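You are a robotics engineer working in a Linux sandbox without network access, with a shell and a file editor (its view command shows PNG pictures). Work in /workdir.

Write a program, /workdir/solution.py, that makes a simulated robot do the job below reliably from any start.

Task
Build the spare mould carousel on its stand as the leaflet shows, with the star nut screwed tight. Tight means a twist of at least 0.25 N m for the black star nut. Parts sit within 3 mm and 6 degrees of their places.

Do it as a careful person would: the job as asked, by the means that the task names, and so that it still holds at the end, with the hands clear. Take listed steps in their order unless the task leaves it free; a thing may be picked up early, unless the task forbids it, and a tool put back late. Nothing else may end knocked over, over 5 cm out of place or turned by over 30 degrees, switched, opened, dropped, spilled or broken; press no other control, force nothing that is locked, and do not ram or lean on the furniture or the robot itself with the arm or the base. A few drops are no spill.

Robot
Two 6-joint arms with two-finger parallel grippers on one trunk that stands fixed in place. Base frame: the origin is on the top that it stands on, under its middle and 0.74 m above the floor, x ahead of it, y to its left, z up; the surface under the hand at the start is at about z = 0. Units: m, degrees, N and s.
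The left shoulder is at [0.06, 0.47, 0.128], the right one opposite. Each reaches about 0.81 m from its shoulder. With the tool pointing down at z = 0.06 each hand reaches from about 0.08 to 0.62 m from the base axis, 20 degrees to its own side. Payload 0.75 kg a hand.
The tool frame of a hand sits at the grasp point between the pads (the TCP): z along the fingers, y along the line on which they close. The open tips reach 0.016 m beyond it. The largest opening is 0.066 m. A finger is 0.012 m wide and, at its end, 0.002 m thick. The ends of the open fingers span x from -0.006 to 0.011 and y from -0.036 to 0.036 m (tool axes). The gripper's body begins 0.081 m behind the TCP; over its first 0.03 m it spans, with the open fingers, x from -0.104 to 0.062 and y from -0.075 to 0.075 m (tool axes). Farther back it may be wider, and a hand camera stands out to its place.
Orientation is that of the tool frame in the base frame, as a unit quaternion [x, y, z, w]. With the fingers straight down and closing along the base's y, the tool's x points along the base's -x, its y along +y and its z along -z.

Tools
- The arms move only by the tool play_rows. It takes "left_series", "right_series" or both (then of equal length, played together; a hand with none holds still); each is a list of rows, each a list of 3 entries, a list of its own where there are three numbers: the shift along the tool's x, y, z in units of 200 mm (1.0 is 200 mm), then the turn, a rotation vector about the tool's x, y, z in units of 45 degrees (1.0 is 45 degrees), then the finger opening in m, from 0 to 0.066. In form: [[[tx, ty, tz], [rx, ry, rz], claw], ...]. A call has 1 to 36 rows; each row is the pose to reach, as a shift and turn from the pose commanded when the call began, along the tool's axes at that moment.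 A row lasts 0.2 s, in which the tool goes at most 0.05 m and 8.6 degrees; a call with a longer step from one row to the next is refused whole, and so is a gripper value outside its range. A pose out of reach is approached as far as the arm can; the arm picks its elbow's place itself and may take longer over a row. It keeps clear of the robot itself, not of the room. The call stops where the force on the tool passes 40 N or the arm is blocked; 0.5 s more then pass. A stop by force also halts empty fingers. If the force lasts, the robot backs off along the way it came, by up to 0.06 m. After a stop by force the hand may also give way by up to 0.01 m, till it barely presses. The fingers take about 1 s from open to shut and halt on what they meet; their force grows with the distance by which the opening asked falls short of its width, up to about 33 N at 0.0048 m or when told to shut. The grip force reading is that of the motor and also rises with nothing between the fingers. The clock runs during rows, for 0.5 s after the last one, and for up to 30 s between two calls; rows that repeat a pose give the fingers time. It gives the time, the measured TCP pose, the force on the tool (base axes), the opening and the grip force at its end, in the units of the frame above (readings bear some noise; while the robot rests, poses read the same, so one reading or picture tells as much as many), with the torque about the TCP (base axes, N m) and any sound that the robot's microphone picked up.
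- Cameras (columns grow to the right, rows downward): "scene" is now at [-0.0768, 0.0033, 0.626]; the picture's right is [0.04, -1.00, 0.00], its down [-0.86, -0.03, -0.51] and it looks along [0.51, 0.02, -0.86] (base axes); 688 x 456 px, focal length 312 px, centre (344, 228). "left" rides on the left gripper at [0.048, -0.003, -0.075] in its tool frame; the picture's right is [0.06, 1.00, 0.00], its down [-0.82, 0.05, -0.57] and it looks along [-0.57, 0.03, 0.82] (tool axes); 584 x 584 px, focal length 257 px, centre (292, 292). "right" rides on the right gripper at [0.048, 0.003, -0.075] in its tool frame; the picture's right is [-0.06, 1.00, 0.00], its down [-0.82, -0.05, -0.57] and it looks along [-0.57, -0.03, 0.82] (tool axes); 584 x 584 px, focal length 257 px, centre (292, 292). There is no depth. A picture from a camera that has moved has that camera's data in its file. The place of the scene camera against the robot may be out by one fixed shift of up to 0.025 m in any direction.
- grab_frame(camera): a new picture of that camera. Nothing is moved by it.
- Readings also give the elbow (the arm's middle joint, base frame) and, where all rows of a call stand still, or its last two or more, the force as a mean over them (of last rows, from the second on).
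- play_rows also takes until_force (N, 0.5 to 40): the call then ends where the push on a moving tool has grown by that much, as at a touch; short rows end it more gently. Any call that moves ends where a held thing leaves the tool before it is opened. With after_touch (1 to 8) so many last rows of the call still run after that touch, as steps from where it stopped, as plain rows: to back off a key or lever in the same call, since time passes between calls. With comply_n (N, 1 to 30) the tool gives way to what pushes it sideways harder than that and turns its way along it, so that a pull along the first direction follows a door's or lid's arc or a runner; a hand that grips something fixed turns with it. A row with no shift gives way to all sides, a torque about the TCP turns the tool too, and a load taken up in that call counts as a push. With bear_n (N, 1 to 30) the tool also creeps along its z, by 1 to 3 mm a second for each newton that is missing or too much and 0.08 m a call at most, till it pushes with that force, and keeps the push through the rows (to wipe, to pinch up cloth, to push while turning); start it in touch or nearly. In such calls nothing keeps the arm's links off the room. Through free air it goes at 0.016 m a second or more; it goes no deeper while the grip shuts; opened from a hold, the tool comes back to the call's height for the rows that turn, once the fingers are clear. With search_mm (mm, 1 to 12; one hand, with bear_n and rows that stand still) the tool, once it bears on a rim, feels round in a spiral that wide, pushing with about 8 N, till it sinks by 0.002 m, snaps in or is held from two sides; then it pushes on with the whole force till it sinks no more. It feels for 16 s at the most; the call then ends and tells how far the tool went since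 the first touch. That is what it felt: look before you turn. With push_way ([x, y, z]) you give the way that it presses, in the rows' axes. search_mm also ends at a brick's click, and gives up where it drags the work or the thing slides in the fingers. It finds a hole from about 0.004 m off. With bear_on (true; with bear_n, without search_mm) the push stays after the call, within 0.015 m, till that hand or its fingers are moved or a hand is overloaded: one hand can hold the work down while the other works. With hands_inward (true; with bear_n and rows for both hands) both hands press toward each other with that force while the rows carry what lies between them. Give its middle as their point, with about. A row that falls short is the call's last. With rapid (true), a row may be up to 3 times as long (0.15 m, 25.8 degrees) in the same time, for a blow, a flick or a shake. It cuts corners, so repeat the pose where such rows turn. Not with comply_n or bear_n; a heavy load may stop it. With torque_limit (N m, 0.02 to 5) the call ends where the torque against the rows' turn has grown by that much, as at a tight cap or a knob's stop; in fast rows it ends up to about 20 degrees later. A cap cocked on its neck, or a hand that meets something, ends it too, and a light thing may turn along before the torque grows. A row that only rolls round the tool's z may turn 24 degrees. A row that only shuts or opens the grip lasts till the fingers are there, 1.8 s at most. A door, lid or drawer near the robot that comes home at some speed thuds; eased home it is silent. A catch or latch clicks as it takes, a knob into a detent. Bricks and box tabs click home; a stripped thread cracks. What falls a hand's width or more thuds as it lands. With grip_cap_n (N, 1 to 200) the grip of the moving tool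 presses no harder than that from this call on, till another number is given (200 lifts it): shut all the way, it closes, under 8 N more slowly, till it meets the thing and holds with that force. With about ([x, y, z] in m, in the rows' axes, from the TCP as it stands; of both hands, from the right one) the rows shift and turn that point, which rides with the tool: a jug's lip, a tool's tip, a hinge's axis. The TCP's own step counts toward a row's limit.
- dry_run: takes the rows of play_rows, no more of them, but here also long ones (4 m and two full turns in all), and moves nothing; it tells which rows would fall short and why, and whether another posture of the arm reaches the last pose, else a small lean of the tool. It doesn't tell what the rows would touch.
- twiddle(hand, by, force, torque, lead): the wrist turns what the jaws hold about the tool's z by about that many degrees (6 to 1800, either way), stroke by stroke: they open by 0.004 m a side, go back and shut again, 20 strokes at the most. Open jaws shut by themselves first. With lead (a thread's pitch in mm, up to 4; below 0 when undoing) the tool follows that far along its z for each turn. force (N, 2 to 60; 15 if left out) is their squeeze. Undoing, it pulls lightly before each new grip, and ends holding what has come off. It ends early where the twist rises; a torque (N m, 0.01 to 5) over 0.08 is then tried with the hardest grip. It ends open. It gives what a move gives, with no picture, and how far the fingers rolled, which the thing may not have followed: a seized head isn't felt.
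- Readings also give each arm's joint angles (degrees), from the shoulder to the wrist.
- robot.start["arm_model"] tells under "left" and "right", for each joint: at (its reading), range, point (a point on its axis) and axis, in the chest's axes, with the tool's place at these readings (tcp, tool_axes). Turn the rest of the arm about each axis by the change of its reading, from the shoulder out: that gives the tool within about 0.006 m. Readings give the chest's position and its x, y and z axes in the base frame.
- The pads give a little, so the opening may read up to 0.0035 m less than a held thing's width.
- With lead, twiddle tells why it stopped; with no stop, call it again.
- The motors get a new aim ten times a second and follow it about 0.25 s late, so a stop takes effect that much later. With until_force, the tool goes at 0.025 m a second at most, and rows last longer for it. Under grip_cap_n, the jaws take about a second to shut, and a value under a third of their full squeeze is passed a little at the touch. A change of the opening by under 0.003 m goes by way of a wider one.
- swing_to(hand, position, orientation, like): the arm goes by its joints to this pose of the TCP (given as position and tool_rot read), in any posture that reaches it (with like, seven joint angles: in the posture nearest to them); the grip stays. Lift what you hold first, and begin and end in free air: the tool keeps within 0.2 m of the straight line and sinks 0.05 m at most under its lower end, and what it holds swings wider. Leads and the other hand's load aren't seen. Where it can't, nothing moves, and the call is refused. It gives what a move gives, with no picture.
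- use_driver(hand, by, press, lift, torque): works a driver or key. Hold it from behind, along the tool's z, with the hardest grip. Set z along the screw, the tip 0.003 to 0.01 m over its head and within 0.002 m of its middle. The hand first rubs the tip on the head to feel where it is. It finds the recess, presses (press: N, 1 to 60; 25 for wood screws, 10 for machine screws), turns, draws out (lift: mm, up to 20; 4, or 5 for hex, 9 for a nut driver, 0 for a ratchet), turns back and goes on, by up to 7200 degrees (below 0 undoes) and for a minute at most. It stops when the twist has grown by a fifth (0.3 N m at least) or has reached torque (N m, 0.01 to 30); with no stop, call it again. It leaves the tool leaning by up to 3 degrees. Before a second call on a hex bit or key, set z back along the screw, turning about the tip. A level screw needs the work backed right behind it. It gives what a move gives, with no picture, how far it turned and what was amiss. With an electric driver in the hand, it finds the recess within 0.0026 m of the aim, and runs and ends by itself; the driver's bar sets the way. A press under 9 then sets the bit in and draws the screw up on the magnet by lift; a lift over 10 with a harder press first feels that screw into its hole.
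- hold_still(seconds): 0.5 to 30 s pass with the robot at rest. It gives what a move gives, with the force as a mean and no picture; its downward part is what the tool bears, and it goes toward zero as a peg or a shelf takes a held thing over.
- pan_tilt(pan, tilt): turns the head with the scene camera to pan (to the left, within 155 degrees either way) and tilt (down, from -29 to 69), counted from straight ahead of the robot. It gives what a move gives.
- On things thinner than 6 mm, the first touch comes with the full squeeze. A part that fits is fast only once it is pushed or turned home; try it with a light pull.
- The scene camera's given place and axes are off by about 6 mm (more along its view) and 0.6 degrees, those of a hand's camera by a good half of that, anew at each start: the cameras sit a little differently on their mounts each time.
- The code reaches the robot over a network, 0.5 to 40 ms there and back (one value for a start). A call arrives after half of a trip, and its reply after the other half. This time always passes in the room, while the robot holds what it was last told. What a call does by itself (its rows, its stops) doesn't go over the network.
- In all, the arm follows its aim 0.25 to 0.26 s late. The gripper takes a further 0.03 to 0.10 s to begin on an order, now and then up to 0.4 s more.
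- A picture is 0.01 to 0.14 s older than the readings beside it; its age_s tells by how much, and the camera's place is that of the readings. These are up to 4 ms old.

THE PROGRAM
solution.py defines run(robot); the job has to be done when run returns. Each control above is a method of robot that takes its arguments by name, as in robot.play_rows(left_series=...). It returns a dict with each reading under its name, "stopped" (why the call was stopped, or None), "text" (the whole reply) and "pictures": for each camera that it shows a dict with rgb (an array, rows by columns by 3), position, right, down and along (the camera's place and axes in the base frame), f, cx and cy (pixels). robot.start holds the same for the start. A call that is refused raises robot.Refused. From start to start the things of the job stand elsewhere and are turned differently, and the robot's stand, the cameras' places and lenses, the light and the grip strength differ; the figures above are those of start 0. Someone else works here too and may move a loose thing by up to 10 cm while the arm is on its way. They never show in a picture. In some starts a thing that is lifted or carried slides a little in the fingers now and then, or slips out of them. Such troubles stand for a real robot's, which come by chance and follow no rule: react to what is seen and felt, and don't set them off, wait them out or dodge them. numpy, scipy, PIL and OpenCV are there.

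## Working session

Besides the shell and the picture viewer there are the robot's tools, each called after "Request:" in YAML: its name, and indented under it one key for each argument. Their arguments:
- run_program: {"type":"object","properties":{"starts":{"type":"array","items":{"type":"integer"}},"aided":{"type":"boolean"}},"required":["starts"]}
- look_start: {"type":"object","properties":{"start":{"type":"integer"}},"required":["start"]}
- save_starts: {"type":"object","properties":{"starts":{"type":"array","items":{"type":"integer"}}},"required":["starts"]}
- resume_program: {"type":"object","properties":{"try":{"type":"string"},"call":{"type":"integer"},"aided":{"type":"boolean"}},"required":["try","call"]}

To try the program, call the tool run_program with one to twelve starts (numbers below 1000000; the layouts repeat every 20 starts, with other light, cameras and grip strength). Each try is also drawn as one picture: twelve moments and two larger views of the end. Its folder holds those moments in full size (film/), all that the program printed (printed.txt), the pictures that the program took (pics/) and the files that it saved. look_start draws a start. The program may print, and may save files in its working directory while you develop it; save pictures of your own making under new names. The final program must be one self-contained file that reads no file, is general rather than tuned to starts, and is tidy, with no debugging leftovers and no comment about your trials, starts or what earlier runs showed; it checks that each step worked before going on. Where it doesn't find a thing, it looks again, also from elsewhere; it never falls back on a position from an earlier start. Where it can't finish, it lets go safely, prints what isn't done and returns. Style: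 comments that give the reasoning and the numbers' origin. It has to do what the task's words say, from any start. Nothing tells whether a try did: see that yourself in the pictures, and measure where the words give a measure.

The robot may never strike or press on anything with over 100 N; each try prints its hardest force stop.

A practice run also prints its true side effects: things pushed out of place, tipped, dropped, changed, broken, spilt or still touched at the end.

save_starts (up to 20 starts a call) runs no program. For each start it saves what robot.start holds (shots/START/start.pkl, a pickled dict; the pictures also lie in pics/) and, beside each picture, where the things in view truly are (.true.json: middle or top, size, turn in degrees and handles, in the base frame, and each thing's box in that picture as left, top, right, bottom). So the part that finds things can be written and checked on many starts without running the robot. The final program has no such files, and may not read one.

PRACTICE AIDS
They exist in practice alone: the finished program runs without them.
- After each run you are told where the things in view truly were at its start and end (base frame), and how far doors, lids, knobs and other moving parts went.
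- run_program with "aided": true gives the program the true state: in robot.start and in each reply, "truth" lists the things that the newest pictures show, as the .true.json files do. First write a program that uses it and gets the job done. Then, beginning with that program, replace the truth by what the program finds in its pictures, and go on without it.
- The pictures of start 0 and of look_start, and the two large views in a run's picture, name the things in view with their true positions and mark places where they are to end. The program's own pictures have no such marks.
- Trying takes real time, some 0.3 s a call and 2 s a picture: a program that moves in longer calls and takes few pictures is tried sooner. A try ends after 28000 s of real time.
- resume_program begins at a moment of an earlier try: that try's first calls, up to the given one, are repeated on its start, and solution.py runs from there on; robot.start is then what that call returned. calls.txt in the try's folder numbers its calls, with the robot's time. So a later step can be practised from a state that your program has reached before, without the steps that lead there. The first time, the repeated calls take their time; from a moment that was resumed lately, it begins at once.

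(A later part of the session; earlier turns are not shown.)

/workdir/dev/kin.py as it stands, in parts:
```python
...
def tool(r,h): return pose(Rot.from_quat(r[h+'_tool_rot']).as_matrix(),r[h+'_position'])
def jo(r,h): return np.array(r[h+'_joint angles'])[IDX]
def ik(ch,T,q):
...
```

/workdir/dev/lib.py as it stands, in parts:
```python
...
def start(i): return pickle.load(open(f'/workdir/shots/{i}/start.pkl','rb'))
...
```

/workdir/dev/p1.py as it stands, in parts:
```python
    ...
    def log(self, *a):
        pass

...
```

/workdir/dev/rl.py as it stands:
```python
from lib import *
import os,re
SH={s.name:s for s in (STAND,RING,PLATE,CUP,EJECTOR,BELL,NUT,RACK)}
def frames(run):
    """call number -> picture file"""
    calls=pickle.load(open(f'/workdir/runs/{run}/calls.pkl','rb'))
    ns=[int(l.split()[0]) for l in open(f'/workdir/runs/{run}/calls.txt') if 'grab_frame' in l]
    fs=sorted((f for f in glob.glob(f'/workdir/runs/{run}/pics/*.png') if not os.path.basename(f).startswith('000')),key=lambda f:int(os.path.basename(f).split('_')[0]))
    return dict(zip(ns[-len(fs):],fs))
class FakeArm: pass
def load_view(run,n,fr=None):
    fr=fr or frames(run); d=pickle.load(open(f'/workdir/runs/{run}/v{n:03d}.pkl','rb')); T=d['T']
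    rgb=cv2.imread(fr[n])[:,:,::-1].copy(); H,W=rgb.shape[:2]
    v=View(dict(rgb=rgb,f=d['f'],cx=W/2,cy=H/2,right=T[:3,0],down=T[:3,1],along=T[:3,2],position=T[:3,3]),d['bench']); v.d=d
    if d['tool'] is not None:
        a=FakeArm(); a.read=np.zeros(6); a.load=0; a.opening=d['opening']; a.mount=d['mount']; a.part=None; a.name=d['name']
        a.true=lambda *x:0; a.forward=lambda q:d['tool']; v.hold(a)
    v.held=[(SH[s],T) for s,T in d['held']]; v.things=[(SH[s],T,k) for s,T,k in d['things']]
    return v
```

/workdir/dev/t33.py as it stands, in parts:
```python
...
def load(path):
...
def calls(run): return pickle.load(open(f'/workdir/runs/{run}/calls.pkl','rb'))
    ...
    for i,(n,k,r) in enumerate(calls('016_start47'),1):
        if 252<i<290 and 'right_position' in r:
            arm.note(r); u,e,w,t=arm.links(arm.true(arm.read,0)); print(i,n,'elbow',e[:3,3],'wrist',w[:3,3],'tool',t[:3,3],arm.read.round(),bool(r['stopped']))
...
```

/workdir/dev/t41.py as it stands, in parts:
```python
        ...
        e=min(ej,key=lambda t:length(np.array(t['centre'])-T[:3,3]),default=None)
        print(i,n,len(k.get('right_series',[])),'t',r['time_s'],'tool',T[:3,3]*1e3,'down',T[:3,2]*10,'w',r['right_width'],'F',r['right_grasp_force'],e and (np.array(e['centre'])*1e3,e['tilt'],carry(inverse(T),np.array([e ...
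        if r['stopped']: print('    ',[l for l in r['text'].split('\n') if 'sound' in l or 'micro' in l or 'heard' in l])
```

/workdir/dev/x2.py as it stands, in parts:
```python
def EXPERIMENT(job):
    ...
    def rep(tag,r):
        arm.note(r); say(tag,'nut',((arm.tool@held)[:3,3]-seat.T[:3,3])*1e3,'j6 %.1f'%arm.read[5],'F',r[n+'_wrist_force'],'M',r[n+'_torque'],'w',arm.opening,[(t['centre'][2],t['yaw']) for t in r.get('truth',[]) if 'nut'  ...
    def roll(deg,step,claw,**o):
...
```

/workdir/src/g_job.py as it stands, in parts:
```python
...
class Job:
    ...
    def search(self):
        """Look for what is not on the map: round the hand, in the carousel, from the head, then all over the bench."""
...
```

```bash
cd /workdir/runs && for s in 95 97 98 84; do echo "== $s"; grep -E 'PLAN|TROUBLE|SEARCH|STRUCK|placed F|MISS [a-z]* [1-9][0-9]|>>|tight|nut \[a|cpu|REFUSED' 019_start$s/log.txt | grep -v 'torque_limit.: 0.2}' | cut -c1-150 | uniq -f1; done; tail -40 019_start84/log.txt | cut -c1-200
```

```text
== 95
 26 PLAN ejector [ 0.44 -0.08  0.01] right tilt 90 cost 6.083 [ 0.28 -0.31  0.  ]
 41 PLAN ejector [ 0.24 -0.03  0.02] right tilt 55 cost 5.919 [ 0.19 -0.18  0.  ]
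 48    >> play_rows {} stopped in row 9 (right hand): the held thing left the tool; the commanded pose is now the measured one | right joints allow a 
 48 TROUBLE the ejector has slipped out of the fingers
 50 SEARCH ['ejector']
 55 PLAN ejector [ 0.24 -0.02  0.01] right tilt 77 cost 8.009 [ 0.19 -0.18  0.  ]
 71 PLAN thrust ring [0.44 0.14 0.01] left tilt 25 cost 5.106 final
 88 PLAN index plate [0.23 0.18 0.02] left tilt 15 cost 0.3697 final
 96    >> play_rows {} stopped in row 9 (left hand): the held thing left the tool; the commanded pose is now the measured one | left joints allow a tu
 96 TROUBLE the index plate has slipped out of the fingers
 98 SEARCH ['index plate']
102 PLAN index plate [0.24 0.18 0.02] left tilt 15 cost 0.3967 final
121 PLAN cup mould [ 0.16 -0.06  0.02] left tilt 15 cost 0.2352 final
140 PLAN cup mould [ 0.36 -0.15  0.02] right tilt 15 cost 0.5414 final
160 PLAN cup mould [ 0.62 -0.3   0.02] right tilt 30 cost 0.5075 final
178 PLAN cup mould [ 0.03 -0.2   0.02] right tilt 15 cost 0.8035 final
206 PLAN cup mould [ 0.21 -0.48  0.02] right tilt 15 cost 2.711 final
206 TROUBLE no free way
206 PLAN cup mould [ 0.21 -0.48  0.02] right tilt 15 cost 3.522 final
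212    MISS right 30.63 load 0
212 TROUBLE something holds the right arm back
214 PLAN cup mould [ 0.21 -0.48  0.02] right tilt -15 cost 5.028 final
224    MISS right 39.59 load 0
224 TROUBLE something holds the right arm back
226 PLAN cup mould [ 0.21 -0.48  0.02] right tilt -15 cost 4.812 final
251 PLAN ejector [ 0.12 -0.33  0.01] right tilt 45 cost 2.619 final
272 placed False [0. 0. 0. 0. 0. 0.]
276 PLAN ejector [ 0.22 -0.18  0.01] right tilt 35 cost 2.924 final
296 PLAN ejector [ 0.28 -0.28  0.01] right tilt 65 cost 3.161 final
303    >> play_rows {} stopped in row 9 (right hand): the held thing left the tool; the commanded pose is now the measured one | right joints allow a 
303 TROUBLE the ejector has slipped out of the fingers
305 SEARCH ['ejector']
309 PLAN ejector [ 0.29 -0.27  0.01] right tilt 65 cost 6.125 final
339    >> play_rows {} stopped in row 5 (right hand): the held thing left the tool; the commanded pose is now the measured one | right joints allow a 
339 TROUBLE the ejector has slipped out of the fingers
341 SEARCH ['ejector']
346 PLAN ejector [ 0.35 -0.44  0.01] right tilt 35 cost 5.786 final
355 TROUBLE no free way
362 PLAN ejector [ 0.14 -0.28  0.01] right tilt 35 cost 2.431 final
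378 PLAN ejector [ 0.48 -0.28  0.01] right tilt 90 cost 4.961 [ 0.52 -0.28  0.  ]
392 PLAN ejector [ 0.54 -0.3   0.01] right tilt 65 cost 3.296 final
409 placed False [0. 0. 0. 0. 0. 0.]
411 PLAN clamp bell [ 0.39 -0.27  0.02] right tilt 15 cost 1.079 final
428 PLAN star nut [0.44 0.3  0.01] left tilt 0 cost 0.9212 final
447 TROUBLE there is no way to take the star nut
449 cpu 254.4 time 1130
== 97
 26 PLAN cup mould [ 0.4  -0.02  0.02] right tilt 15 cost 0.6948 [ 0.44 -0.22  0.  ]
 38 PLAN ejector [ 0.28 -0.06  0.01] right tilt 55 cost 3.9 [ 0.23 -0.14  0.  ]
 55 PLAN star nut [0.44 0.11 0.01] left tilt 45 cost 7.893 [0.34 0.32 0.  ]
 62    >> play_rows {} stopped in row 9 (left hand): the held thing left the tool; the commanded pose is now the measured one | left joints allow a tu
 62 TROUBLE the star nut has slipped out of the fingers
 64 SEARCH ['star nut']
 70 PLAN star nut [0.43 0.08 0.01] left tilt 0 cost 4.328 [0.34 0.32 0.  ]
 84 PLAN thrust ring [0.36 0.17 0.  ] left tilt 12 cost 2.438 final
100 PLAN index plate [0.16 0.27 0.02] left tilt 0 cost 0.2576 final
120 PLAN cup mould [ 0.44 -0.22  0.02] right tilt 15 cost 0.5184 final
135 PLAN cup mould [ 0.15 -0.2   0.02] right tilt 15 cost 0.2935 final
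152 PLAN cup mould [ 0.1  -0.02  0.02] left tilt 30 cost 0.9388 final
170 PLAN cup mould [ 0.2  -0.4   0.02] right tilt 15 cost 1.533 final
185    MISS right 16.33 load 0.06
187    MISS right 14.52 load 0.06
188    MISS right 10.64 load 0.06
201 PLAN cup mould [ 0.46 -0.12  0.02] right tilt 30 cost 3.93 final
223 PLAN ejector [ 0.26 -0.14  0.01] right tilt 35 cost 2.478 final
224    MISS right 10.13 load 0
250 PLAN ejector [ 0.23 -0.25  0.01] right tilt 45 cost 2.708 final
282 placed False [ 0.  0.  0. -0.  0.  0.]
283    MISS right 20.15 load 0
283 TROUBLE something holds the right arm back
286    MISS right 16.37 load 0
289 PLAN ejector [ 0.36 -0.2   0.01] right tilt 45 cost 3.407 final
292    MISS right 17.43 load 0
305    REFUSED play_rows row 2 steps farther than a row can; nothing moved
305 TROUBLE row 2 steps farther than a row can; nothing moved
314 PLAN ejector [ 0.12 -0.14  0.01] right tilt 35 cost 2.804 final
333 PLAN ejector [ 0.59 -0.3   0.01] right tilt 55 cost 4.307 final
350 placed False [0. 0. 0. 0. 0. 0.]
353 PLAN ejector [ 0.41 -0.36  0.01] right tilt 90 cost 5.875 [ 0.31 -0.2   0.  ]
370 PLAN ejector [ 0.34 -0.2   0.01] right tilt 55 cost 2.964 final
387 placed False [0. 0. 0. 0. 0. 0.]
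390 PLAN clamp bell [ 0.53 -0.22  0.02] right tilt 30 cost 1.723 final
408 PLAN star nut [0.34 0.32 0.01] left tilt 0 cost 0.5395 final
469    >> play_rows {'torque_limit': 0.48} stopped in row 13 (left hand): the torque grew by the amount asked; the commanded pose is now the measured 
469 tight True 19.38 -1.124
472 nut [array([0.27, 0.4 , 0.01])]
475 cpu 202.9 time 1147
== 98
 28 PLAN cup mould [0.44 0.01 0.02] left tilt 30 cost 1.435 [0.12 0.04 0.  ]
 43 PLAN thrust ring [0.46 0.32 0.01] left tilt 12 cost 3.338 final
 67 PLAN index plate [0.24 0.16 0.02] left tilt 15 cost 0.3654 final
 93 PLAN cup mould [ 0.13 -0.09  0.02] left tilt 15 cost 0.214 final
107 PLAN cup mould [0.12 0.04 0.02] left tilt 15 cost 0.2541 final
124 PLAN cup mould [ 0.34 -0.15  0.02] right tilt 15 cost 0.5482 final
142 PLAN cup mould [ 0.24 -0.18  0.02] right tilt 15 cost 0.2778 final
158 PLAN cup mould [ 0.2  -0.46  0.02] right tilt 15 cost 2.289 final
162    MISS right 27.25 load 0
162 TROUBLE something holds the right arm back
164 PLAN cup mould [ 0.2  -0.46  0.02] right tilt 15 cost 3.105 final
170    MISS right 17.08 load 0
171    MISS right 16.85 load 0
172    MISS right 16.72 load 0
173    MISS right 16.61 load 0
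174    MISS right 16.69 load 0
175    MISS right 16.55 load 0
176    MISS right 16.44 load 0
178 TROUBLE no free way
179    >> play_rows {'until_force': 15} stopped in row 19 (right hand): the force on the tool changed by as much as was asked; the commanded pose now 
181 cpu 85.43 time 420.4
== 84
 29 PLAN cup mould [ 0.44 -0.04  0.02] right tilt 30 cost 0.9637 [ 0.44 -0.16  0.  ]
 31 TROUBLE the cup mould is not where it was
 31 SEARCH ['cup mould']
 36 PLAN clamp bell [ 0.24 -0.07  0.02] right tilt 0 cost 1.517 [ 0.14 -0.08  0.  ]
 50 PLAN thrust ring [0.47 0.36 0.  ] left tilt 25 cost 3.648 final
 70 PLAN index plate [0.2  0.19 0.02] left tilt 15 cost 0.3785 final
 93 PLAN cup mould [0.43 0.11 0.02] left tilt 0 cost 0.5066 final
107 PLAN cup mould [ 0.44 -0.28  0.02] right tilt 15 cost 0.5461 final
127 PLAN cup mould [ 0.42 -0.12  0.02] right tilt 15 cost 0.2664 final
149 PLAN cup mould [ 0.34 -0.24  0.02] right tilt 0 cost 0.6536 final
167 PLAN cup mould [ 0.62 -0.33  0.02] right tilt 30 cost 2.279 final
185 PLAN ejector [ 0.22 -0.17  0.01] right tilt 65 cost 4.56 final
204 placed False [0. 0. 0. 0. 0. 0.]
206 PLAN ejector [ 0.12 -0.29  0.01] right tilt 90 cost 5.663 [ 0.12 -0.31  0.  ]
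224 PLAN ejector [ 0.12 -0.28  0.01] right tilt 55 cost 3.092 final
240 placed False [ 0.  0.  0.  0.  0. -0.]
242 PLAN ejector [ 0.18 -0.42  0.01] right tilt 90 cost 5.886 [ 0.12 -0.3   0.  ]
256 PLAN ejector [ 0.14 -0.28  0.01] right tilt 45 cost 2.654 final
272 PLAN ejector [ 0.56 -0.42  0.01] right tilt 100 cost 6.205 [ 0.42 -0.27  0.  ]
288 PLAN ejector [ 0.42 -0.24  0.01] right tilt 65 cost 3.307 final
305 placed False [0. 0. 0. 0. 0. 0.]
308 PLAN ejector [ 0.35 -0.14  0.01] right tilt 105 cost 6.253 [ 0.25 -0.2   0.  ]
324 PLAN ejector [ 0.28 -0.2   0.01] right tilt 45 cost 2.765 final
342 PLAN clamp bell [ 0.14 -0.08  0.02] right tilt 15 cost 1.214 final
362 PLAN star nut [0.49 0.23 0.01] left tilt 0 cost 0.9527 final
385 cpu 260 time 1015
362   look right step [ 0.05 -0.    0.05 -0.26  0.08  0.19] mo9/2 mo9/1 mo8/1 mo9/2 mo9/1 ej10/2 ej10/1 ej9/0 ej10/1 be8/0 | map 16
362 placed True [-0.96  0.57 10.45 -0.13 -0.61 -1.  ]
362 PLAN star nut [0.49 0.23 0.01] left tilt 0 cost 0.9527 final
365   look left step [-0.02  0.03 -0.08 -0.29  0.3  -0.07] nu9/0 mo8/3 | map 16
365 pick star nut moved [-0.04  0.04 -0.01] room 1.039
370 at [ 1.06  0.12 -1.84]
371 grip 0.0453
374    MISS left 5.504 load 0.08
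375 held (0.92, 0.93, array([ 0.34,  0.34, -0.16, -0.12, -0.35, -0.41]))
375   look left step [ 0.   -0.09 -0.01 -0.73 -0.8  -0.84] mo9/1 mo9/2 mo9/1 mo9/1 ej7/1 ej10/1 ej9/1 be9/1 | map 15
376    MISS left 5.528 load 0.08
379 sinks 10.2 [ 0.25 -0.48  9.88]
380 sinks 5 [ 0.24 -0.6   9.73]
381    >> play_rows {'torque_limit': 0.2} None | left joints allow a turn about the tool's z of: [10.0, -340.0]
384   look left step [ 0.03  0.05  0.    0.32 -0.34 -0.91] mo8/2 mo9/1 mo8/1 mo9/1 mo9/1 ej10/1 ej10/0 ej9/1 ej10/1 ej10/2 be9/2 nu9/0 | map 16
384 placed True [-0.17 -0.27  0.08 -0.33 -0.06  0.43]
385 Traceback (most recent call last):
  File "solution.py", line 2088, in run
    else: job.build()
          ~~~~~~~~~^^
  File "solution.py", line 2003, in build
    self.recover()
    ~~~~~~~~~~~~^^
  File "solution.py", line 1992, in recover
    arm.take_command()
    ~~~~~~~~~~~~~~~~^^
  File "solution.py", line 726, in take_command
    orientation=Rotation.from_matrix(T[:3, :3]).as_quat().tolist()))
                ~~~~~~~~~~~~~~~~~~~~^^^^^^^^^^^
  File "scipy/spatial/transform/_rotation.pyx", line 1159, in scipy.spatial.transform._rotation.Rotation.from_matrix
    u, s, vh = gufunc(a, signature=signature)
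               ~~~~~~^^^^^^^^^^^^^^^^^^^^^^^^
    raise LinAlgError("SVD did not converge")
numpy.linalg.LinAlgError: SVD did not converge

385 [ 0.28  0.56 -0.15 -1.75  1.31  1.38  0.   -0.02 -0.05 -0.3  -0.04 -0.  ] [ 0.04 -0.23  0.14 -0.04 -0.04 -0.04] [0.13 0.69 0.27 0.15 0.12 0.13]
385 [ 1.19  0.23  0.31 -2.34 -0.97  1.06  0.    0.   -0.07 -0.21 -0.1  -0.  ] [-0.03 -0.07  0.05  0.07 -0.17  0.  ] [0.11 0.7  0.37 0.03 0.14 0.08]
385 cpu 260 time 1015
```

```bash
cd /workdir/dev && cat > t44.py <<'E'
from t33 import *
import sys
run,a,b=sys.argv[1],int(sys.argv[2]),int(sys.argv[3])
np.set_printoptions(precision=3,suppress=True)
for i,(n,k,r) in enumerate(calls(run),1):
    if a<=i<=b and 'right_position' in r:
        h='right' if 'right_series' in k or k.get('hand')=='right' else 'left'
        rest=' / '.join(l for l in r['text'].split('\n') if l.strip() and not l.startswith(('left_','right_','chest','head','time_s')))
        rest=re.sub(r"(left|right) joints allow a turn about the tool's z of: \[.*?\]",'',rest)
        print(i,n,h,len(k.get(h+'_series',[])),np.array(r[h+'_position']),np.delete(r[h+'_joint angles'],2),'F',r[h+'_wrist_force'],'w',r[h+'_width'],rest[:200])
E
python3 t44.py 019_start98 158 179; echo; python3 t44.py 019_start95 204 236; python3 -c "
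import pickle
s=pickle.load(open('/workdir/shots/1/start.pkl','rb')); print(s['arm_model']['right']['range'])"
```

```text
159 play_rows right 31 [ 0.212 -0.465  0.085] [ -10.2  -25.7  144.6    9.7   72.1 -147.9] F [3.2, 0.2, -0.9] w 0.0657 
161 play_rows right 5 [ 0.213 -0.465  0.077] [ -10.1  -24.6  145.7    9.7   69.7 -148.2] F [3.5, -0.9, -1.2] w 0.0657 
162 play_rows right 9 [ 0.212 -0.464  0.069] [  -9.6  -23.8  146.9    9.8   67.7 -148.1] F [1.1, -2.0, 4.8] w 0.0657 right hand out of reach, approached as far as the arm can: row 2 (row 2: the arm would meet the robot's body; short by 0.006 m and 0.0 degrees) / 
163 play_rows right 7 [ 0.207 -0.462  0.103] [  -9.6  -28.3  142.7    9.5   77.3 -146.5] F [0.4, 0.5, -6.1] w 0.0657 
164 swing_to right 0 [ 0.207 -0.462  0.104] [  -9.6  -28.3  142.6    9.5   77.4 -146.5] F [1.5, 0.1, -1.8] w 0.0657 
165 play_rows right 25 [ 0.21  -0.457  0.229] [  1.4 -32.2 120.1   2.7 103.7 -15.9] F [-4.2, -1.0, -3.5] w 0.0657 
166 play_rows right 20 [ 0.213 -0.45   0.229] [ 12.8 -31.4 119.7  -4.2 103.3 109.2] F [-3.9, -0.9, -5.1] w 0.0657 
167 play_rows right 16 [ 0.217 -0.447  0.085] [ 16.3 -23.4 142.8  -6.6  72.3 155. ] F [4.7, 2.6, 0.2] w 0.0657 
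169 play_rows right 5 [ 0.214 -0.45   0.076] [ 15.7 -22.9 144.5  -6.8  70.3 154.8] F [4.3, 0.5, -1.6] w 0.0657 
170 play_rows right 9 [ 0.209 -0.453  0.059] [ 15.1 -21.4 147.3  -7.   66.  154.7] F [1.7, 1.7, 4.8] w 0.0657 right hand out of reach, approached as far as the arm can: row 3 (row 3: the arm would meet the robot's body; short by 0.004 m and 0.0 degrees) / 
171 play_rows right 6 [ 0.209 -0.453  0.059] [ 15.1 -21.4 147.3  -7.   65.9 154.7] F [0.5, 1.3, 4.9] w 0.0657 right hand out of reach, approached as far as the arm can: row 2 (row 2: the arm would meet the robot's body; short by 0.01 m and 1.0 degrees) / 
172 play_rows right 6 [ 0.209 -0.453  0.059] [ 15.1 -21.4 147.3  -7.   65.9 154.7] F [0.3, 0.1, 3.7] w 0.0657 right hand out of reach, approached as far as the arm can: row 2 (row 2: the arm would meet the robot's body; short by 0.008 m and 1.0 degrees) / 
173 play_rows right 6 [ 0.209 -0.453  0.058] [ 15.1 -21.4 147.4  -7.   65.9 154.7] F [0.1, 0.6, 4.4] w 0.0657 right hand out of reach, approached as far as the arm can: row 2 (row 2: the arm would meet the robot's body; short by 0.008 m and 1.0 degrees) / 
174 play_rows right 6 [ 0.209 -0.453  0.059] [ 15.1 -21.4 147.4  -7.   65.9 154.7] F [2.0, 1.9, 2.5] w 0.0657 right hand out of reach, approached as far as the arm can: row 2 (row 2: the arm would meet the robot's body; short by 0.008 m and 1.0 degrees) / 
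175 play_rows right 6 [ 0.209 -0.453  0.058] [ 15.1 -21.4 147.4  -7.   65.9 154.7] F [1.9, 1.6, 2.6] w 0.0657 right hand out of reach, approached as far as the arm can: row 1 (row 1: the arm would meet the robot's body; short by 0.003 m and 1.0 degrees) / 
176 play_rows right 6 [ 0.208 -0.453  0.058] [ 15.1 -21.4 147.5  -7.   65.9 154.7] F [1.9, 0.9, 2.5] w 0.0657 right hand out of reach, approached as far as the arm can: row 1 (row 1: the arm would meet the robot's body; short by 0.003 m and 1.0 degrees) / 
177 play_rows right 3 [ 0.208 -0.454  0.058] [ 14.8 -21.3 147.5  -7.   65.9 154.4] F [-2.1, 1.0, 1.8] w 0.0546 
178 play_rows right 9 [ 0.217 -0.453  0.106] [ 14.6 -24.8 139.5  -6.8  78.2 153.2] F [-0.5, -0.5, -0.1] w 0.0546 
179 play_rows right 35 [ 0.22  -0.451  0.057] [ 15.  -17.9 145.1  -7.3  65.9 155.1] F [-1.1, -1.2, -2.8] w 0.0546  / stopped in row 19 (right hand): the force on the tool changed by as much as was asked; the commanded pose now lies on the row's line, as far along as the tool got

204 play_rows right 3 [0.386 0.003 0.105] [57.9 37.3 58.9 -7.6 70.5 36.6] F [2.8, 4.3, 0.5] w 0.063 
205 play_rows right 10 [0.386 0.002 0.158] [57.9 36.8 49.8 -7.3 80.  35.3] F [-6.2, -9.2, -5.0] w 0.063 
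207 play_rows right 23 [ 0.285 -0.413  0.243] [ 21.8 -20.8 108.9  -9.   97.2 115.3] F [5.7, 2.5, 2.3] w 0.0659 
208 play_rows right 13 [ 0.214 -0.465  0.087] [ 13.8 -25.8 144.3  -9.7  72.1 138. ] F [4.1, 0.4, -1.2] w 0.0659 
210 play_rows right 5 [ 0.212 -0.468  0.077] [ 12.9 -25.4 146.1 -10.   69.5 137.8] F [3.0, 1.4, -1.4] w 0.0659 
211 play_rows right 5 [ 0.212 -0.468  0.078] [ 13.  -26.1 146.3  -9.9  69.4 137.9] F [-2.7, 0.2, 0.2] w 0.0659 
212 play_rows right 10 [ 0.211 -0.47   0.071] [ 12.6 -25.2 147.2 -10.3  68.  137.9] F [0.5, 0.1, 3.7] w 0.0659 right hand out of reach, approached as far as the arm can: row 2 (row 2: the arm would meet the robot's body; short by 0.005 m and 0.0 degrees) / 
213 play_rows right 7 [ 0.208 -0.472  0.106] [ 12.4 -29.4 142.8 -10.   77.4 136.3] F [0.0, -0.5, -5.6] w 0.0659 
214 swing_to right 0 [ 0.208 -0.471  0.106] [ 12.8 -29.4 142.7 -10.   77.3 136.6] F [-0.5, -0.2, -1.8] w 0.0659 
215 play_rows right 24 [ 0.21  -0.463  0.229] [ 16.5 -35.5 122.3 -10.4 101.2  21.1] F [1.6, -0.2, 2.5] w 0.0659 
216 play_rows right 23 [ 0.212 -0.457  0.085] [ 18.8 -28.2 146.2 -11.3  70.2 -50.8] F [3.6, 1.1, -1.4] w 0.0659 
218 play_rows right 5 [ 0.211 -0.459  0.079] [ 18.3 -27.8 147.3 -11.4  68.6 -50.8] F [0.6, -0.1, 4.2] w 0.0659 right hand out of reach, approached as far as the arm can: row 1 (row 1: the arm would meet the robot's body; short by 0.005 m and 0.0 degrees) / 
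219 play_rows right 5 [ 0.211 -0.459  0.078] [ 18.2 -27.5 147.3 -11.4  68.6 -50.8] F [-0.5, 0.5, 4.0] w 0.0659 right hand out of reach, approached as far as the arm can: row 1 (row 1: the arm would meet the robot's body; short by 0.005 m and 1.0 degrees) / 
220 play_rows right 5 [ 0.211 -0.459  0.078] [ 18.2 -27.5 147.4 -11.4  68.5 -50.8] F [-0.2, 0.9, 4.7] w 0.0659 right hand out of reach, approached as far as the arm can: row 1 (row 1: the arm would meet the robot's body; short by 0.005 m and 1.0 degrees) / 
221 play_rows right 5 [ 0.211 -0.459  0.078] [ 18.2 -27.5 147.4 -11.4  68.5 -50.8] F [0.4, 0.4, 3.6] w 0.0659 right hand out of reach, approached as far as the arm can: row 1 (row 1: the arm would meet the robot's body; short by 0.005 m and 1.0 degrees) / 
222 play_rows right 5 [ 0.211 -0.459  0.078] [ 18.2 -27.5 147.4 -11.4  68.5 -50.8] F [-0.3, 0.4, 2.6] w 0.0659 right hand out of reach, approached as far as the arm can: row 1 (row 1: the arm would meet the robot's body; short by 0.005 m and 1.0 degrees) / 
223 play_rows right 5 [ 0.211 -0.459  0.078] [ 18.2 -27.5 147.4 -11.4  68.5 -50.8] F [-0.5, -0.5, 4.3] w 0.0659 right hand out of reach, approached as far as the arm can: row 1 (row 1: the arm would meet the robot's body; short by 0.004 m and 1.0 degrees) / 
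224 play_rows right 10 [ 0.211 -0.459  0.078] [ 18.2 -27.5 147.4 -11.4  68.5 -50.8] F [0.1, -0.4, 2.5] w 0.0659 right hand out of reach, approached as far as the arm can: row 1 (row 1: the arm would meet the robot's body; short by 0.004 m and 1.0 degrees) / 
225 play_rows right 7 [ 0.208 -0.461  0.113] [ 18.  -31.5 142.6 -11.   77.9 -52.9] F [0.7, 0.8, -4.4] w 0.0659 
226 swing_to right 0 [ 0.209 -0.462  0.11 ] [ 17.9 -31.6 143.3 -11.2  76.7 -52.8] F [1.9, 0.4, 3.8] w 0.0659 
227 play_rows right 16 [ 0.224 -0.472  0.077] [  1.5 -19.2 141.4  -2.   71.7 -12.2] F [4.9, 0.0, -2.7] w 0.0659 
229 play_rows right 5 [ 0.221 -0.471  0.072] [  1.8 -19.4 142.6  -2.   70.3 -12.2] F [4.3, 0.3, -1.4] w 0.0659 
230 play_rows right 9 [ 0.21  -0.475  0.038] [  1.2 -15.6 147.8  -2.5  61.9 -12.1] F [1.3, 0.4, -4.6] w 0.0659 
231 play_rows right 5 [ 0.212 -0.474  0.04 ] [  1.4 -16.1 147.7  -2.4  61.9 -12.2] F [1.3, 1.4, 0.8] w 0.0659 
232 play_rows right 3 [ 0.212 -0.474  0.04 ] [  1.4 -16.1 147.7  -2.4  61.9 -12.2] F [1.4, 0.3, 3.3] w 0.0548 
233 play_rows right 9 [ 0.211 -0.473  0.08 ] [  1.2 -22.8 143.6  -2.1  72.4 -13.3] F [-2.2, -1.0, 0.7] w 0.0548 
234 play_rows right 26 [ 0.374 -0.247  0.285] [ 37.4   4.5  73.6  -3.8  99.2 -95.4] F [-6.7, -5.5, -6.6] w 0.0548 
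235 play_rows right 24 [0.335 0.062 0.125] [  64.2   43.5   44.    -4.8   78.2 -153.9] F [-0.5, -1.1, -1.3] w 0.0548 
[[-175.0, 175.0], [-104.0, 70.0], [0.0, 0.0], [2.0, 178.0], [-175.0, 175.0], [-105.0, 126.0], [-175.0, 175.0]]
```

```bash
cd /workdir/dev && python3 t44.py 019_start97 180 200; echo;  python3 t44.py 019_start97 278 312; awk '$1>=278 && $1<=312' ../runs/019_start97/log.txt | cut -c1-150; ls ../runs/019_start98/film
```

```text
180 play_rows right 5 [ 0.209 -0.409  0.051] [  10.7  -19.   147.3   10.3   62.7 -137.7] F [0.6, -1.3, 3.0] w 0.0657 right hand out of reach, approached as far as the arm can: row 1 (row 1: the arm would meet the robot's body; short by 0.006 m and 1.0 degrees) / 
181 play_rows right 5 [ 0.209 -0.409  0.051] [  10.7  -18.9  147.3   10.3   62.6 -137.7] F [0.0, -0.6, 2.7] w 0.0657 right hand out of reach, approached as far as the arm can: row 1 (row 1: the arm would meet the robot's body; short by 0.006 m and 1.0 degrees) / 
182 play_rows right 5 [ 0.209 -0.409  0.051] [  10.7  -18.9  147.3   10.3   62.6 -137.7] F [-1.3, -1.2, 4.6] w 0.0657 right hand out of reach, approached as far as the arm can: row 1 (row 1: the arm would meet the robot's body; short by 0.006 m and 1.0 degrees) / 
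183 play_rows right 3 [ 0.209 -0.409  0.051] [  10.7  -18.9  147.3   10.5   62.6 -137.9] F [3.4, 0.0, 8.8] w 0.0545 
184 play_rows right 9 [ 0.212 -0.409  0.096] [  10.3  -24.2  141.3    9.9   74.2 -136.3] F [0.5, 0.4, -1.4] w 0.0545 
185 play_rows right 36 [0.254 0.103 0.125] [74.5 47.7 36.3 -9.7 83.2 49.3] F [2.7, 7.0, 2.0] w 0.0545 
187 play_rows right 6 [0.256 0.099 0.122] [74.2 47.6 36.9 -9.8 83.6 50. ] F [5.3, 16.9, 3.0] w 0.0545 
188 play_rows right 6 [0.26  0.097 0.124] [ 74.1  47.4  37.1 -10.7  83.7  50.2] F [4.8, 16.0, 2.3] w 0.0545 
189 play_rows right 5 [0.261 0.095 0.126] [ 74.1  47.3  36.9 -11.2  84.4  50.1] F [-1.6, -6.8, -4.0] w 0.0545 
190 play_rows right 5 [0.262 0.096 0.127] [ 74.1  47.   37.5 -11.4  83.5  50.3] F [6.3, 20.9, 1.9] w 0.0545 
191 play_rows right 5 [0.263 0.096 0.131] [ 74.1  46.7  37.3 -11.7  83.6  50.6] F [4.4, 16.5, 2.4] w 0.0545 
192 play_rows right 5 [0.262 0.095 0.129] [ 74.1  46.7  37.6 -11.6  83.6  50.6] F [5.9, 20.5, 2.9] w 0.0545 
193 play_rows right 5 [0.263 0.095 0.119] [ 74.1  46.3  40.3 -11.9  81.4  50.9] F [6.7, 21.0, 3.3] w 0.0545 
194 play_rows right 5 [0.262 0.094 0.123] [ 74.1  46.2  39.7 -11.8  82.2  50.8] F [-1.9, -5.7, -5.2] w 0.0545 
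195 play_rows right 5 [0.263 0.093 0.123] [ 74.1  46.2  39.8 -11.9  82.3  50.7] F [2.2, 10.9, 0.9] w 0.0545 
196 play_rows right 5 [0.263 0.094 0.122] [ 74.1  46.1  40.  -11.8  81.8  50.7] F [3.4, 13.9, 1.6] w 0.0545 
197 play_rows right 5 [0.263 0.093 0.121] [ 74.1  46.   40.5 -12.2  81.7  51. ] F [5.2, 18.4, 2.1] w 0.0545 
198 play_rows right 6 [0.263 0.093 0.113] [ 74.2  45.3  43.4 -12.3  79.3  51.6] F [2.7, 10.0, 0.9] w 0.0545 
199 play_rows right 3 [0.263 0.093 0.113] [ 74.2  45.3  43.5 -12.2  79.2  51.5] F [4.1, 15.6, 2.7] w 0.0629 
200 play_rows right 10 [0.262 0.095 0.164] [ 74.3  50.4  23.8 -11.9  93.5  48.8] F [4.4, 14.1, 3.9] w 0.0629 

278 play_rows right 6 [0.332 0.111 0.137] [65.8 31.4 73.7 -6.  28.7 10.2] F [2.0, 1.7, -1.9] w 0.0317 
279 play_rows right 5 [0.332 0.113 0.138] [65.9 31.5 73.9 -6.4 27.6 10.7] F [0.6, 1.8, -1.2] w 0.0316 
280 play_rows right 3 [0.331 0.112 0.136] [65.9 31.5 74.1 -5.5 27.6  9.7] F [2.9, 8.6, 1.9] w 0.0396 
281 play_rows right 10 [0.332 0.114 0.19 ] [65.8 29.5 67.2 -4.3 36.2  8.7] F [2.4, 5.1, 0.5] w 0.0396 
283 play_rows right 26 [ 0.291 -0.444  0.307] [ 10.  -22.4  97.2  -4.3 104.8  16.8] F [-2.5, -1.1, -0.4] w 0.0396 
284 play_rows right 7 [ 0.29  -0.444  0.346] [ 10.1 -19.9  87.5  -4.5 112.3  16.2] F [-5.6, -0.7, -6.5] w 0.0476 
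285 swing_to right 0 [ 0.301 -0.45   0.338] [ 10.5 -19.6  88.9  -7.4 109.2  18.6] F [-0.6, -1.8, 3.6] w 0.0476 
286 play_rows right 6 [ 0.285 -0.442  0.29 ] [ 10.9 -25.1 102.7  -4.2 100.5  18. ] F [-2.1, -0.4, -0.6] w 0.0476 
287 play_rows left 22 [0.324 0.078 0.175] [ 61.6  25.7  64.9 -13.2  93.2 -52.4] F [-5.1, 9.1, -1.9] w 0.0655 
288 play_rows left 5 [0.32  0.069 0.171] [ 62.6  26.9  63.8 -13.3  93.1 -54.4] F [-2.2, 4.3, -3.3] w 0.0655 
290 play_rows left 22 [0.289 0.42  0.3  ] [ 13.2 -24.4 100.2  -1.2 100.3  13.8] F [5.5, -2.3, 4.3] w 0.0655 
291 play_rows left 5 [0.284 0.426 0.3  ] [ 11.9 -25.7 101.1  -0.8 100.5  15.8] F [-3.8, 1.2, -2.9] w 0.0655 
292 play_rows right 21 [ 0.412 -0.236  0.043] [25.1 35.2 78.9 18.3 90.1 73.4] F [0.1, 0.7, -1.9] w 0.0465 
294 play_rows right 5 [ 0.406 -0.231  0.045] [25.1 34.7 80.  20.5 89.7 71.9] F [0.7, 0.7, -0.6] w 0.0465 
295 play_rows right 5 [ 0.409 -0.232  0.048] [24.7 34.7 79.6 20.8 90.1 71.8] F [-0.5, 0.0, -0.7] w 0.0465 
296 play_rows right 5 [ 0.409 -0.231  0.05 ] [24.7 34.4 79.6 21.1 90.1 71.6] F [0.9, 1.1, 0.1] w 0.0465 
297 play_rows right 5 [ 0.407 -0.231  0.047] [24.7 34.8 79.6 21.3 90.2 71.7] F [0.2, 0.6, -1.3] w 0.0465 
298 play_rows right 5 [ 0.407 -0.231  0.049] [24.7 34.7 79.5 21.2 90.4 71.2] F [6.8, 4.0, -0.2] w 0.0465 
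299 play_rows right 9 [ 0.387 -0.223  0.018] [26.5 35.  85.6 22.4 84.4 69.9] F [0.5, 1.5, -0.9] w 0.0465 
300 play_rows right 5 [ 0.389 -0.224  0.019] [26.3 34.9 85.5 22.2 84.2 70. ] F [3.8, 2.2, -1.6] w 0.0465 
301 play_rows right 5 [ 0.39  -0.225  0.022] [26.2 34.6 85.4 22.1 84.3 70.1] F [2.3, 1.3, -1.2] w 0.0465 
302 play_rows right 3 [ 0.389 -0.225  0.022] [26.2 34.6 85.5 22.  84.3 70.1] F [4.2, 2.0, 0.3] w 0.0316 
303 play_rows right 9 [ 0.39  -0.226  0.06 ] [26.2 31.1 83.3 21.6 89.7 73. ] F [-3.5, -1.3, -1.8] w 0.0316 
304 play_rows right 27 [0.271 0.079 0.254] [ 76.6  22.1  65.3 -27.8  57.2  48.1] F [2.7, 15.9, 2.8] w 0.0316 
305 play_rows right 7 [0.27  0.075 0.296] [ 76.6  22.   57.4 -25.8  63.7  43.5] F [-0.9, -4.0, -6.4] w 0.0316 
306 swing_to right 0 [0.271 0.076 0.298] [ 76.6  22.   57.3 -25.9  63.4  43.9] F [3.0, 7.2, 3.8] w 0.0316 
307 play_rows right 23 [ 0.127 -0.104  0.05 ] [80.1 31.2 85.  -0.9 95.  -8.6] F [0.2, 0.8, -2.8] w 0.0316 
309 play_rows right 5 [ 0.127 -0.103  0.051] [80.5 32.1 83.8 -1.6 96.6 -9. ] F [0.2, 1.0, -1.7] w 0.0316 
310 play_rows right 10 [ 0.126 -0.104  0.022] [80.2 34.7 85.4 -0.9 92.4 -9.1] F [0.9, 5.4, 1.0] w 0.0316 
311 play_rows right 3 [ 0.127 -0.104  0.022] [80.3 34.6 85.4 -1.2 92.3 -9.1] F [1.5, 4.9, -1.2] w 0.0392 
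312 play_rows right 10 [ 0.128 -0.104  0.073] [80.4 30.  82.8 -1.6 99.4 -8.9] F [-1.4, -4.9, -2.3] w 0.0392 
278 sinks 42 [-1.09 -1.47 42.89]
279 sinks 37 [-0.26  1.52 43.46]
282   look right step [ 0.    0.09 -0.08 -0.14 -0.05  0.27] mo9/2 mo9/2 | map 16
282 placed False [ 0.  0.  0. -0.  0.  0.]
283    MISS right 20.15 load 0
283 TROUBLE something holds the right arm back
286    MISS right 16.37 load 0
289   look left step [ 0.01  0.04 -0.06  0.13 -0.19 -0.04] pl10/1 mo9/1 mo9/1 mo8/3 mo9/1 mo8/4 ej10/1 ej10/0 | map 16
289 PLAN ejector [ 0.36 -0.2   0.01] right tilt 45 cost 3.407 final
292    MISS right 17.43 load 0
293   look right step [ 0.02  0.02  0.01  0.17  0.11 -0.17] ra9/1 ej8/0 | map 16
293 pick ejector moved [ 0.01 -0.06 -0.38] room 0.6775
294    MISS right 7.596 load 0
301 at [ 0.41 -0.86 -0.37]
302 grip 0.0316
305    REFUSED play_rows row 2 steps farther than a row can; nothing moved
305 TROUBLE row 2 steps farther than a row can; nothing moved
309 held (0.98, 0.96, array([ 0.35, -1.75, -0.16,  1.86,  0.21,  0.05]))
309   look right step [0. 0. 0. 0. 0. 0.]  | map 15
311 sinks -0.5 [-1.   -1.01 -0.32]
00_0s.png
01_23s.png
02_43s.png
03_71s.png
04_96s.png
05_130s.png
06_154s.png
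07_195s.png
08_229s.png
09_287s.png
10_339s.png
11_420s.png
```

```bash
cd /workdir/dev && cat > t45.py <<'E'
from t33 import *
np.set_printoptions(precision=2,suppress=True)
for f in sorted(glob.glob('/workdir/runs/019_start97/s*.pkl'))[5:17]:
    j=load(f.split('runs/')[1]); a=j.arms[1]; print(f[-8:],a.bias,a.friction)
for run in sorted(glob.glob('/workdir/runs/01[6-9]_*')):
    run=run.split('/')[-1]
    try: c=calls(run)
    except Exception: continue
    out=[(i,re.search(r'row \d+: (.*?); short by ([\d.]+) m and ([\d.]+)',r['text']).groups(),np.delete(r[('right' if 'right_series' in k else 'left')+'_joint angles'],2)) for i,(n,k,r) in enumerate(c,1) if 'out of reach' in r.get('text','') and re.search(r'row \d+: (.*?); short by ([\d.]+) m and ([\d.]+)',r['text'])]
    n=sum('out of reach' in r.get('text','') for _,_,r in c)
    q=np.array([np.delete(r[h+'_joint angles'],2) for _,_,r in c if 'left_joint angles' in r for h in('left','right')])
    print(run,n,'q2 range',q[:,2].min(),q[:,2].max(),'q4',q[:,4].min(),q[:,4].max())
    last=None
    for o in out:
        if last is None or o[0]>last+8: print('    ',*o)
        last=o[0]
    print('    end',[l.strip() for l in open(f'/workdir/runs/{run}/log.txt')][-3:-1][0][-90:],'|',[l.strip() for l in open(f'/workdir/runs/{run}/log.txt')][-2][-90:])
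E
python3 t45.py
```

```text
s084.pkl [-0.02 -0.08 -0.15 -0.06  0.01 -0.05] [0.16 0.63 0.38 0.15 0.15 0.11]
s100.pkl [-0.02 -0.08 -0.15 -0.06  0.01 -0.05] [0.16 0.63 0.38 0.15 0.15 0.11]
s120.pkl [-0.02 -0.08 -0.15 -0.06  0.01 -0.05] [0.16 0.63 0.38 0.15 0.15 0.11]
s135.pkl [-0.02 -0.22  0.12 -0.01 -0.18 -0.06] [0.16 0.65 0.38 0.14 0.14 0.11]
s152.pkl [-0.03 -0.02 -0.1  -0.07  0.02  0.03] [0.17 0.64 0.38 0.13 0.15 0.13]
s170.pkl [-0.06 -0.13 -0.15 -0.04  0.03 -0.11] [0.17 0.63 0.38 0.13 0.15 0.13]
s201.pkl [-0.8   0.44 -3.89  1.22  3.94 -1.43] [0.26 0.73 0.24 0.38 0.3  0.22]
s223.pkl [-0.66 -0.32 -2.32  1.92  2.97 -2.01] [0.26 0.8  0.31 0.36 0.27 0.28]
s250.pkl [-0.51 -0.2  -2.39  1.49  3.49 -0.93] [0.25 0.87 0.37 0.43 0.24 0.38]
s282.pkl [-0.62 -0.78 -1.94  3.2   3.19 -2.67] [0.25 0.95 0.44 0.57 0.24 0.4 ]
s285.pkl [-0.62 -0.78 -1.94  3.2   3.19 -2.67] [0.25 0.95 0.44 0.57 0.24 0.4 ]
s307.pkl [-0.12 -0.16 -0.29  0.35  0.28 -0.43] [0.27 0.95 0.42 0.66 0.2  0.5 ]
016_start43 0 q2 range 24.5 146.2 q4 25.1 118.3
    end    0.06  0.09  0.  ] [-0.02 -0.13  0.24  0.   -0.39  0.13] [0.13 0.56 0.39 0.08 0.22 0.11] | 3 -0.22 -0.01 -0.  ] [-0.22  0.01 -0.11  0.07 -0.08  0.01] [0.14 0.68 0.44 0.12 0.15 0.13]
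016_start47 0 q2 range 42.4 149.0 q4 26.5 110.6
    end 6 -0.23 -0.1  -0.  ] [ 0.16 -0.13 -0.14 -0.12  0.03  0.12] [0.17 0.65 0.44 0.12 0.19 0.1 ] | 3 -0.21 -0.32  0.  ] [-0.08 -0.18  0.02  0.11 -0.22 -0.02] [0.19 0.83 0.47 0.07 0.2  0.  ]
016_start51 0 q2 range 23.9 148.5 q4 29.1 118.8
    end 4  0.05  0.16 -0.  ] [ 0.15  0.06 -0.17 -0.17 -0.02  0.12] [0.15 0.67 0.33 0.04 0.1  0.11] | 5  0.03 -0.04 -0.  ] [ 0.25 -0.14  0.03 -0.17 -0.21  0.25] [0.12 0.72 0.39 0.15 0.17 0.13]
016_start54 0 q2 range 36.9 155.7 q4 31.1 120.5
    end 1  0.04 -0.01 -0.  ] [ 0.05 -0.08 -0.01 -0.   -0.2   0.1 ] [0.13 0.65 0.35 0.05 0.21 0.12] | 9  0.01  0.04  0.  ] [-0.17 -0.14  0.04 -0.07 -0.07  0.02] [0.16 0.71 0.38 0.12 0.21 0.11]
017_start61 0 q2 range 41.4 142.6 q4 29.5 109.7
    end 4  0.03  0.06  0.  ] [ 0.17 -0.23 -0.09 -0.17  0.    0.15] [0.19 0.62 0.43 0.14 0.22 0.1 ] | 1 -0.11 -0.1   0.  ] [ 0.15 -0.12 -0.23 -0.05  0.04  0.27] [0.1  0.64 0.34 0.18 0.11 0.13]
017_start62 0 q2 range 40.8 133.6 q4 31.3 117.4
    end 2 -0.06 -0.    0.  ] [ 0.03 -0.35  0.33  0.06 -0.28 -0.01] [0.21 0.68 0.46 0.11 0.16 0.11] | 6 -0.04  0.  ] [-0.06 -0.14 -0.09  0.06 -0.04  0.01] [ 0.16  0.72  0.4   0.08  0.18 -0.  ]
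017_start66 0 q2 range 39.2 143.7 q4 6.6 112.4
    end 2  0.18  0.02  0.  ] [-0.17 -0.28  0.01  0.12  0.15  0.12] [0.07 0.6  0.46 0.05 0.25 0.05] | 1  0.06  0.09 -0.  ] [ 0.25  0.07  0.15 -0.12 -0.08  0.05] [0.11 0.63 0.34 0.07 0.18 0.13]
017_start68 0 q2 range 38.4 141.7 q4 27.2 113.2
    end 6  0.02  0.21  0.  ] [-0.04 -0.29  0.2  -0.17 -0.14 -0.01] [0.12 0.61 0.46 0.12 0.17 0.09] | 5 -0.03  0.03  0.  ] [ 0.04 -0.12 -0.06  0.11 -0.16 -0.08] [0.13 0.72 0.36 0.12 0.14 0.15]
018_start81 0 q2 range 39.6 146.2 q4 29.5 110.2
    end 2 -0.13  0.14 -0.  ] [-0.23 -0.16 -0.11  0.01 -0.03 -0.12] [0.13 0.68 0.33 0.11 0.18 0.17] | 3 -0.19 -0.14  0.  ] [-0.14 -0.13  0.09  0.06 -0.31 -0.1 ] [0.1  0.67 0.38 0.14 0.12 0.18]
018_start86 0 q2 range 44.6 148.1 q4 29.4 114.7
    end 1  0.21 -0.06  0.  ] [-0.19 -0.04  0.08  0.02 -0.07  0.  ] [0.11 0.61 0.41 0.13 0.17 0.13] |    0.11  0.22  0.  ] [-0.03 -0.12 -0.07  0.02 -0.03  0.01] [0.1  0.66 0.38 0.13 0.19 0.14]
018_start87 0 q2 range 34.7 144.3 q4 27.5 115.1
    end 5 -0.07 -0.05 -0.  ] [ 0.12  0.01 -0.   -0.04 -0.15  0.05] [0.11 0.57 0.43 0.11 0.19 0.15] | 1 -0.1  -0.16  0.  ] [-0.03 -0.48  0.25  0.05 -0.23  0.2 ] [0.15 0.71 0.45 0.14 0.15 0.04]
018_start88 0 q2 range 39.3 142.6 q4 30.8 108.6
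    end 8  0.11  0.07 -0.  ] [-0.02 -0.25  0.04 -0.08 -0.07 -0.04] [0.15 0.67 0.51 0.14 0.17 0.1 ] | 1 -0.26 -0.14  0.  ] [ 0.39 -0.12  0.34 -0.27 -0.48  0.31] [0.19 0.7  0.4  0.12 0.19 0.11]
019_start84 1 q2 range 12.8 141.6 q4 25.9 116.7
     385 ('the arm is stretched', '0.004', '0.0') [  60.6   49.5   12.8    2.2  116.7 -164.6]
    end 5 -0.3  -0.04 -0.  ] [ 0.04 -0.23  0.14 -0.04 -0.04 -0.04] [0.13 0.69 0.27 0.15 0.12 0.13] | 7 -0.21 -0.1  -0.  ] [-0.03 -0.07  0.05  0.07 -0.17  0.  ] [0.11 0.7  0.37 0.03 0.14 0.08]
019_start92 0 q2 range 24.2 143.5 q4 28.9 119.8
    end 5 -0.12  0.03 -0.  ] [-0.06 -0.1   0.05 -0.01 -0.17  0.06] [0.13 0.66 0.4  0.12 0.1  0.14] | 3 -0.02 -0.01  0.  ] [ 0.09 -0.13 -0.18 -0.02  0.05 -0.09] [0.18 0.61 0.33 0.05 0.21 0.05]
019_start95 9 q2 range 17.7 147.8 q4 25.6 114.2
     212 ("the arm would meet the robot's body", '0.005', '0.0') [ 12.6 -25.2 147.2 -10.3  68.  137.9]
     446 ('the arm is stretched', '0.007', '0.0') [  60.8   46.7   17.7    0.7  114.2 -164.8]
    end 5  0.11  0.14 -0.  ] [ 0.26 -0.13 -0.1   0.02  0.03  0.04] [0.16 0.63 0.38 0.12 0.17 0.13] | 1  0.   -0.07  0.  ] [ 0.3  -0.14 -0.31 -0.16  0.09  0.34] [0.11 0.67 0.34 0.14 0.22 0.16]
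019_start97 7 q2 range 23.8 147.3 q4 22.9 112.3
     176 ("the arm would meet the robot's body", '0.007', '0.0') [  10.7  -19.   147.2   10.3   62.7 -137.7]
    end 5  0.05  0.14  0.  ] [-0.07 -0.15 -0.01  0.06 -0.16 -0.07] [0.11 0.62 0.38 0.05 0.15 0.08] | 6 -0.09 -0.07  0.  ] [ 0.05 -0.11 -0.08 -0.18 -0.11  0.09] [0.25 0.9  0.42 0.59 0.19 0.45]
019_start98 8 q2 range 60.1 147.5 q4 31.2 117.3
     162 ("the arm would meet the robot's body", '0.006', '0.0') [  -9.6  -23.8  146.9    9.8   67.7 -148.1]
    end 3 -0.01 -0.09  0.  ] [-0.18 -0.09 -0.13  0.13 -0.08 -0.24] [0.14 0.65 0.45 0.18 0.21 0.15] | 3 -0.24 -0.15 -0.  ] [ 1.17 -2.84 -4.17  1.08  7.74 -0.23] [0.2  0.65 0.46 0.06 0.23 0.06]
019_start99 0 q2 range 27.5 141.6 q4 28.9 117.7
    end 2  0.04  0.15 -0.  ] [ 0.11 -0.13 -0.18 -0.08  0.15  0.03] [0.07 0.7  0.37 0.14 0.17 0.19] | 2  0.21  0.07 -0.  ] [-0.12 -0.13 -0.12  0.01 -0.08 -0.11] [0.1  0.73 0.42 0.11 0.16 0.12]
```

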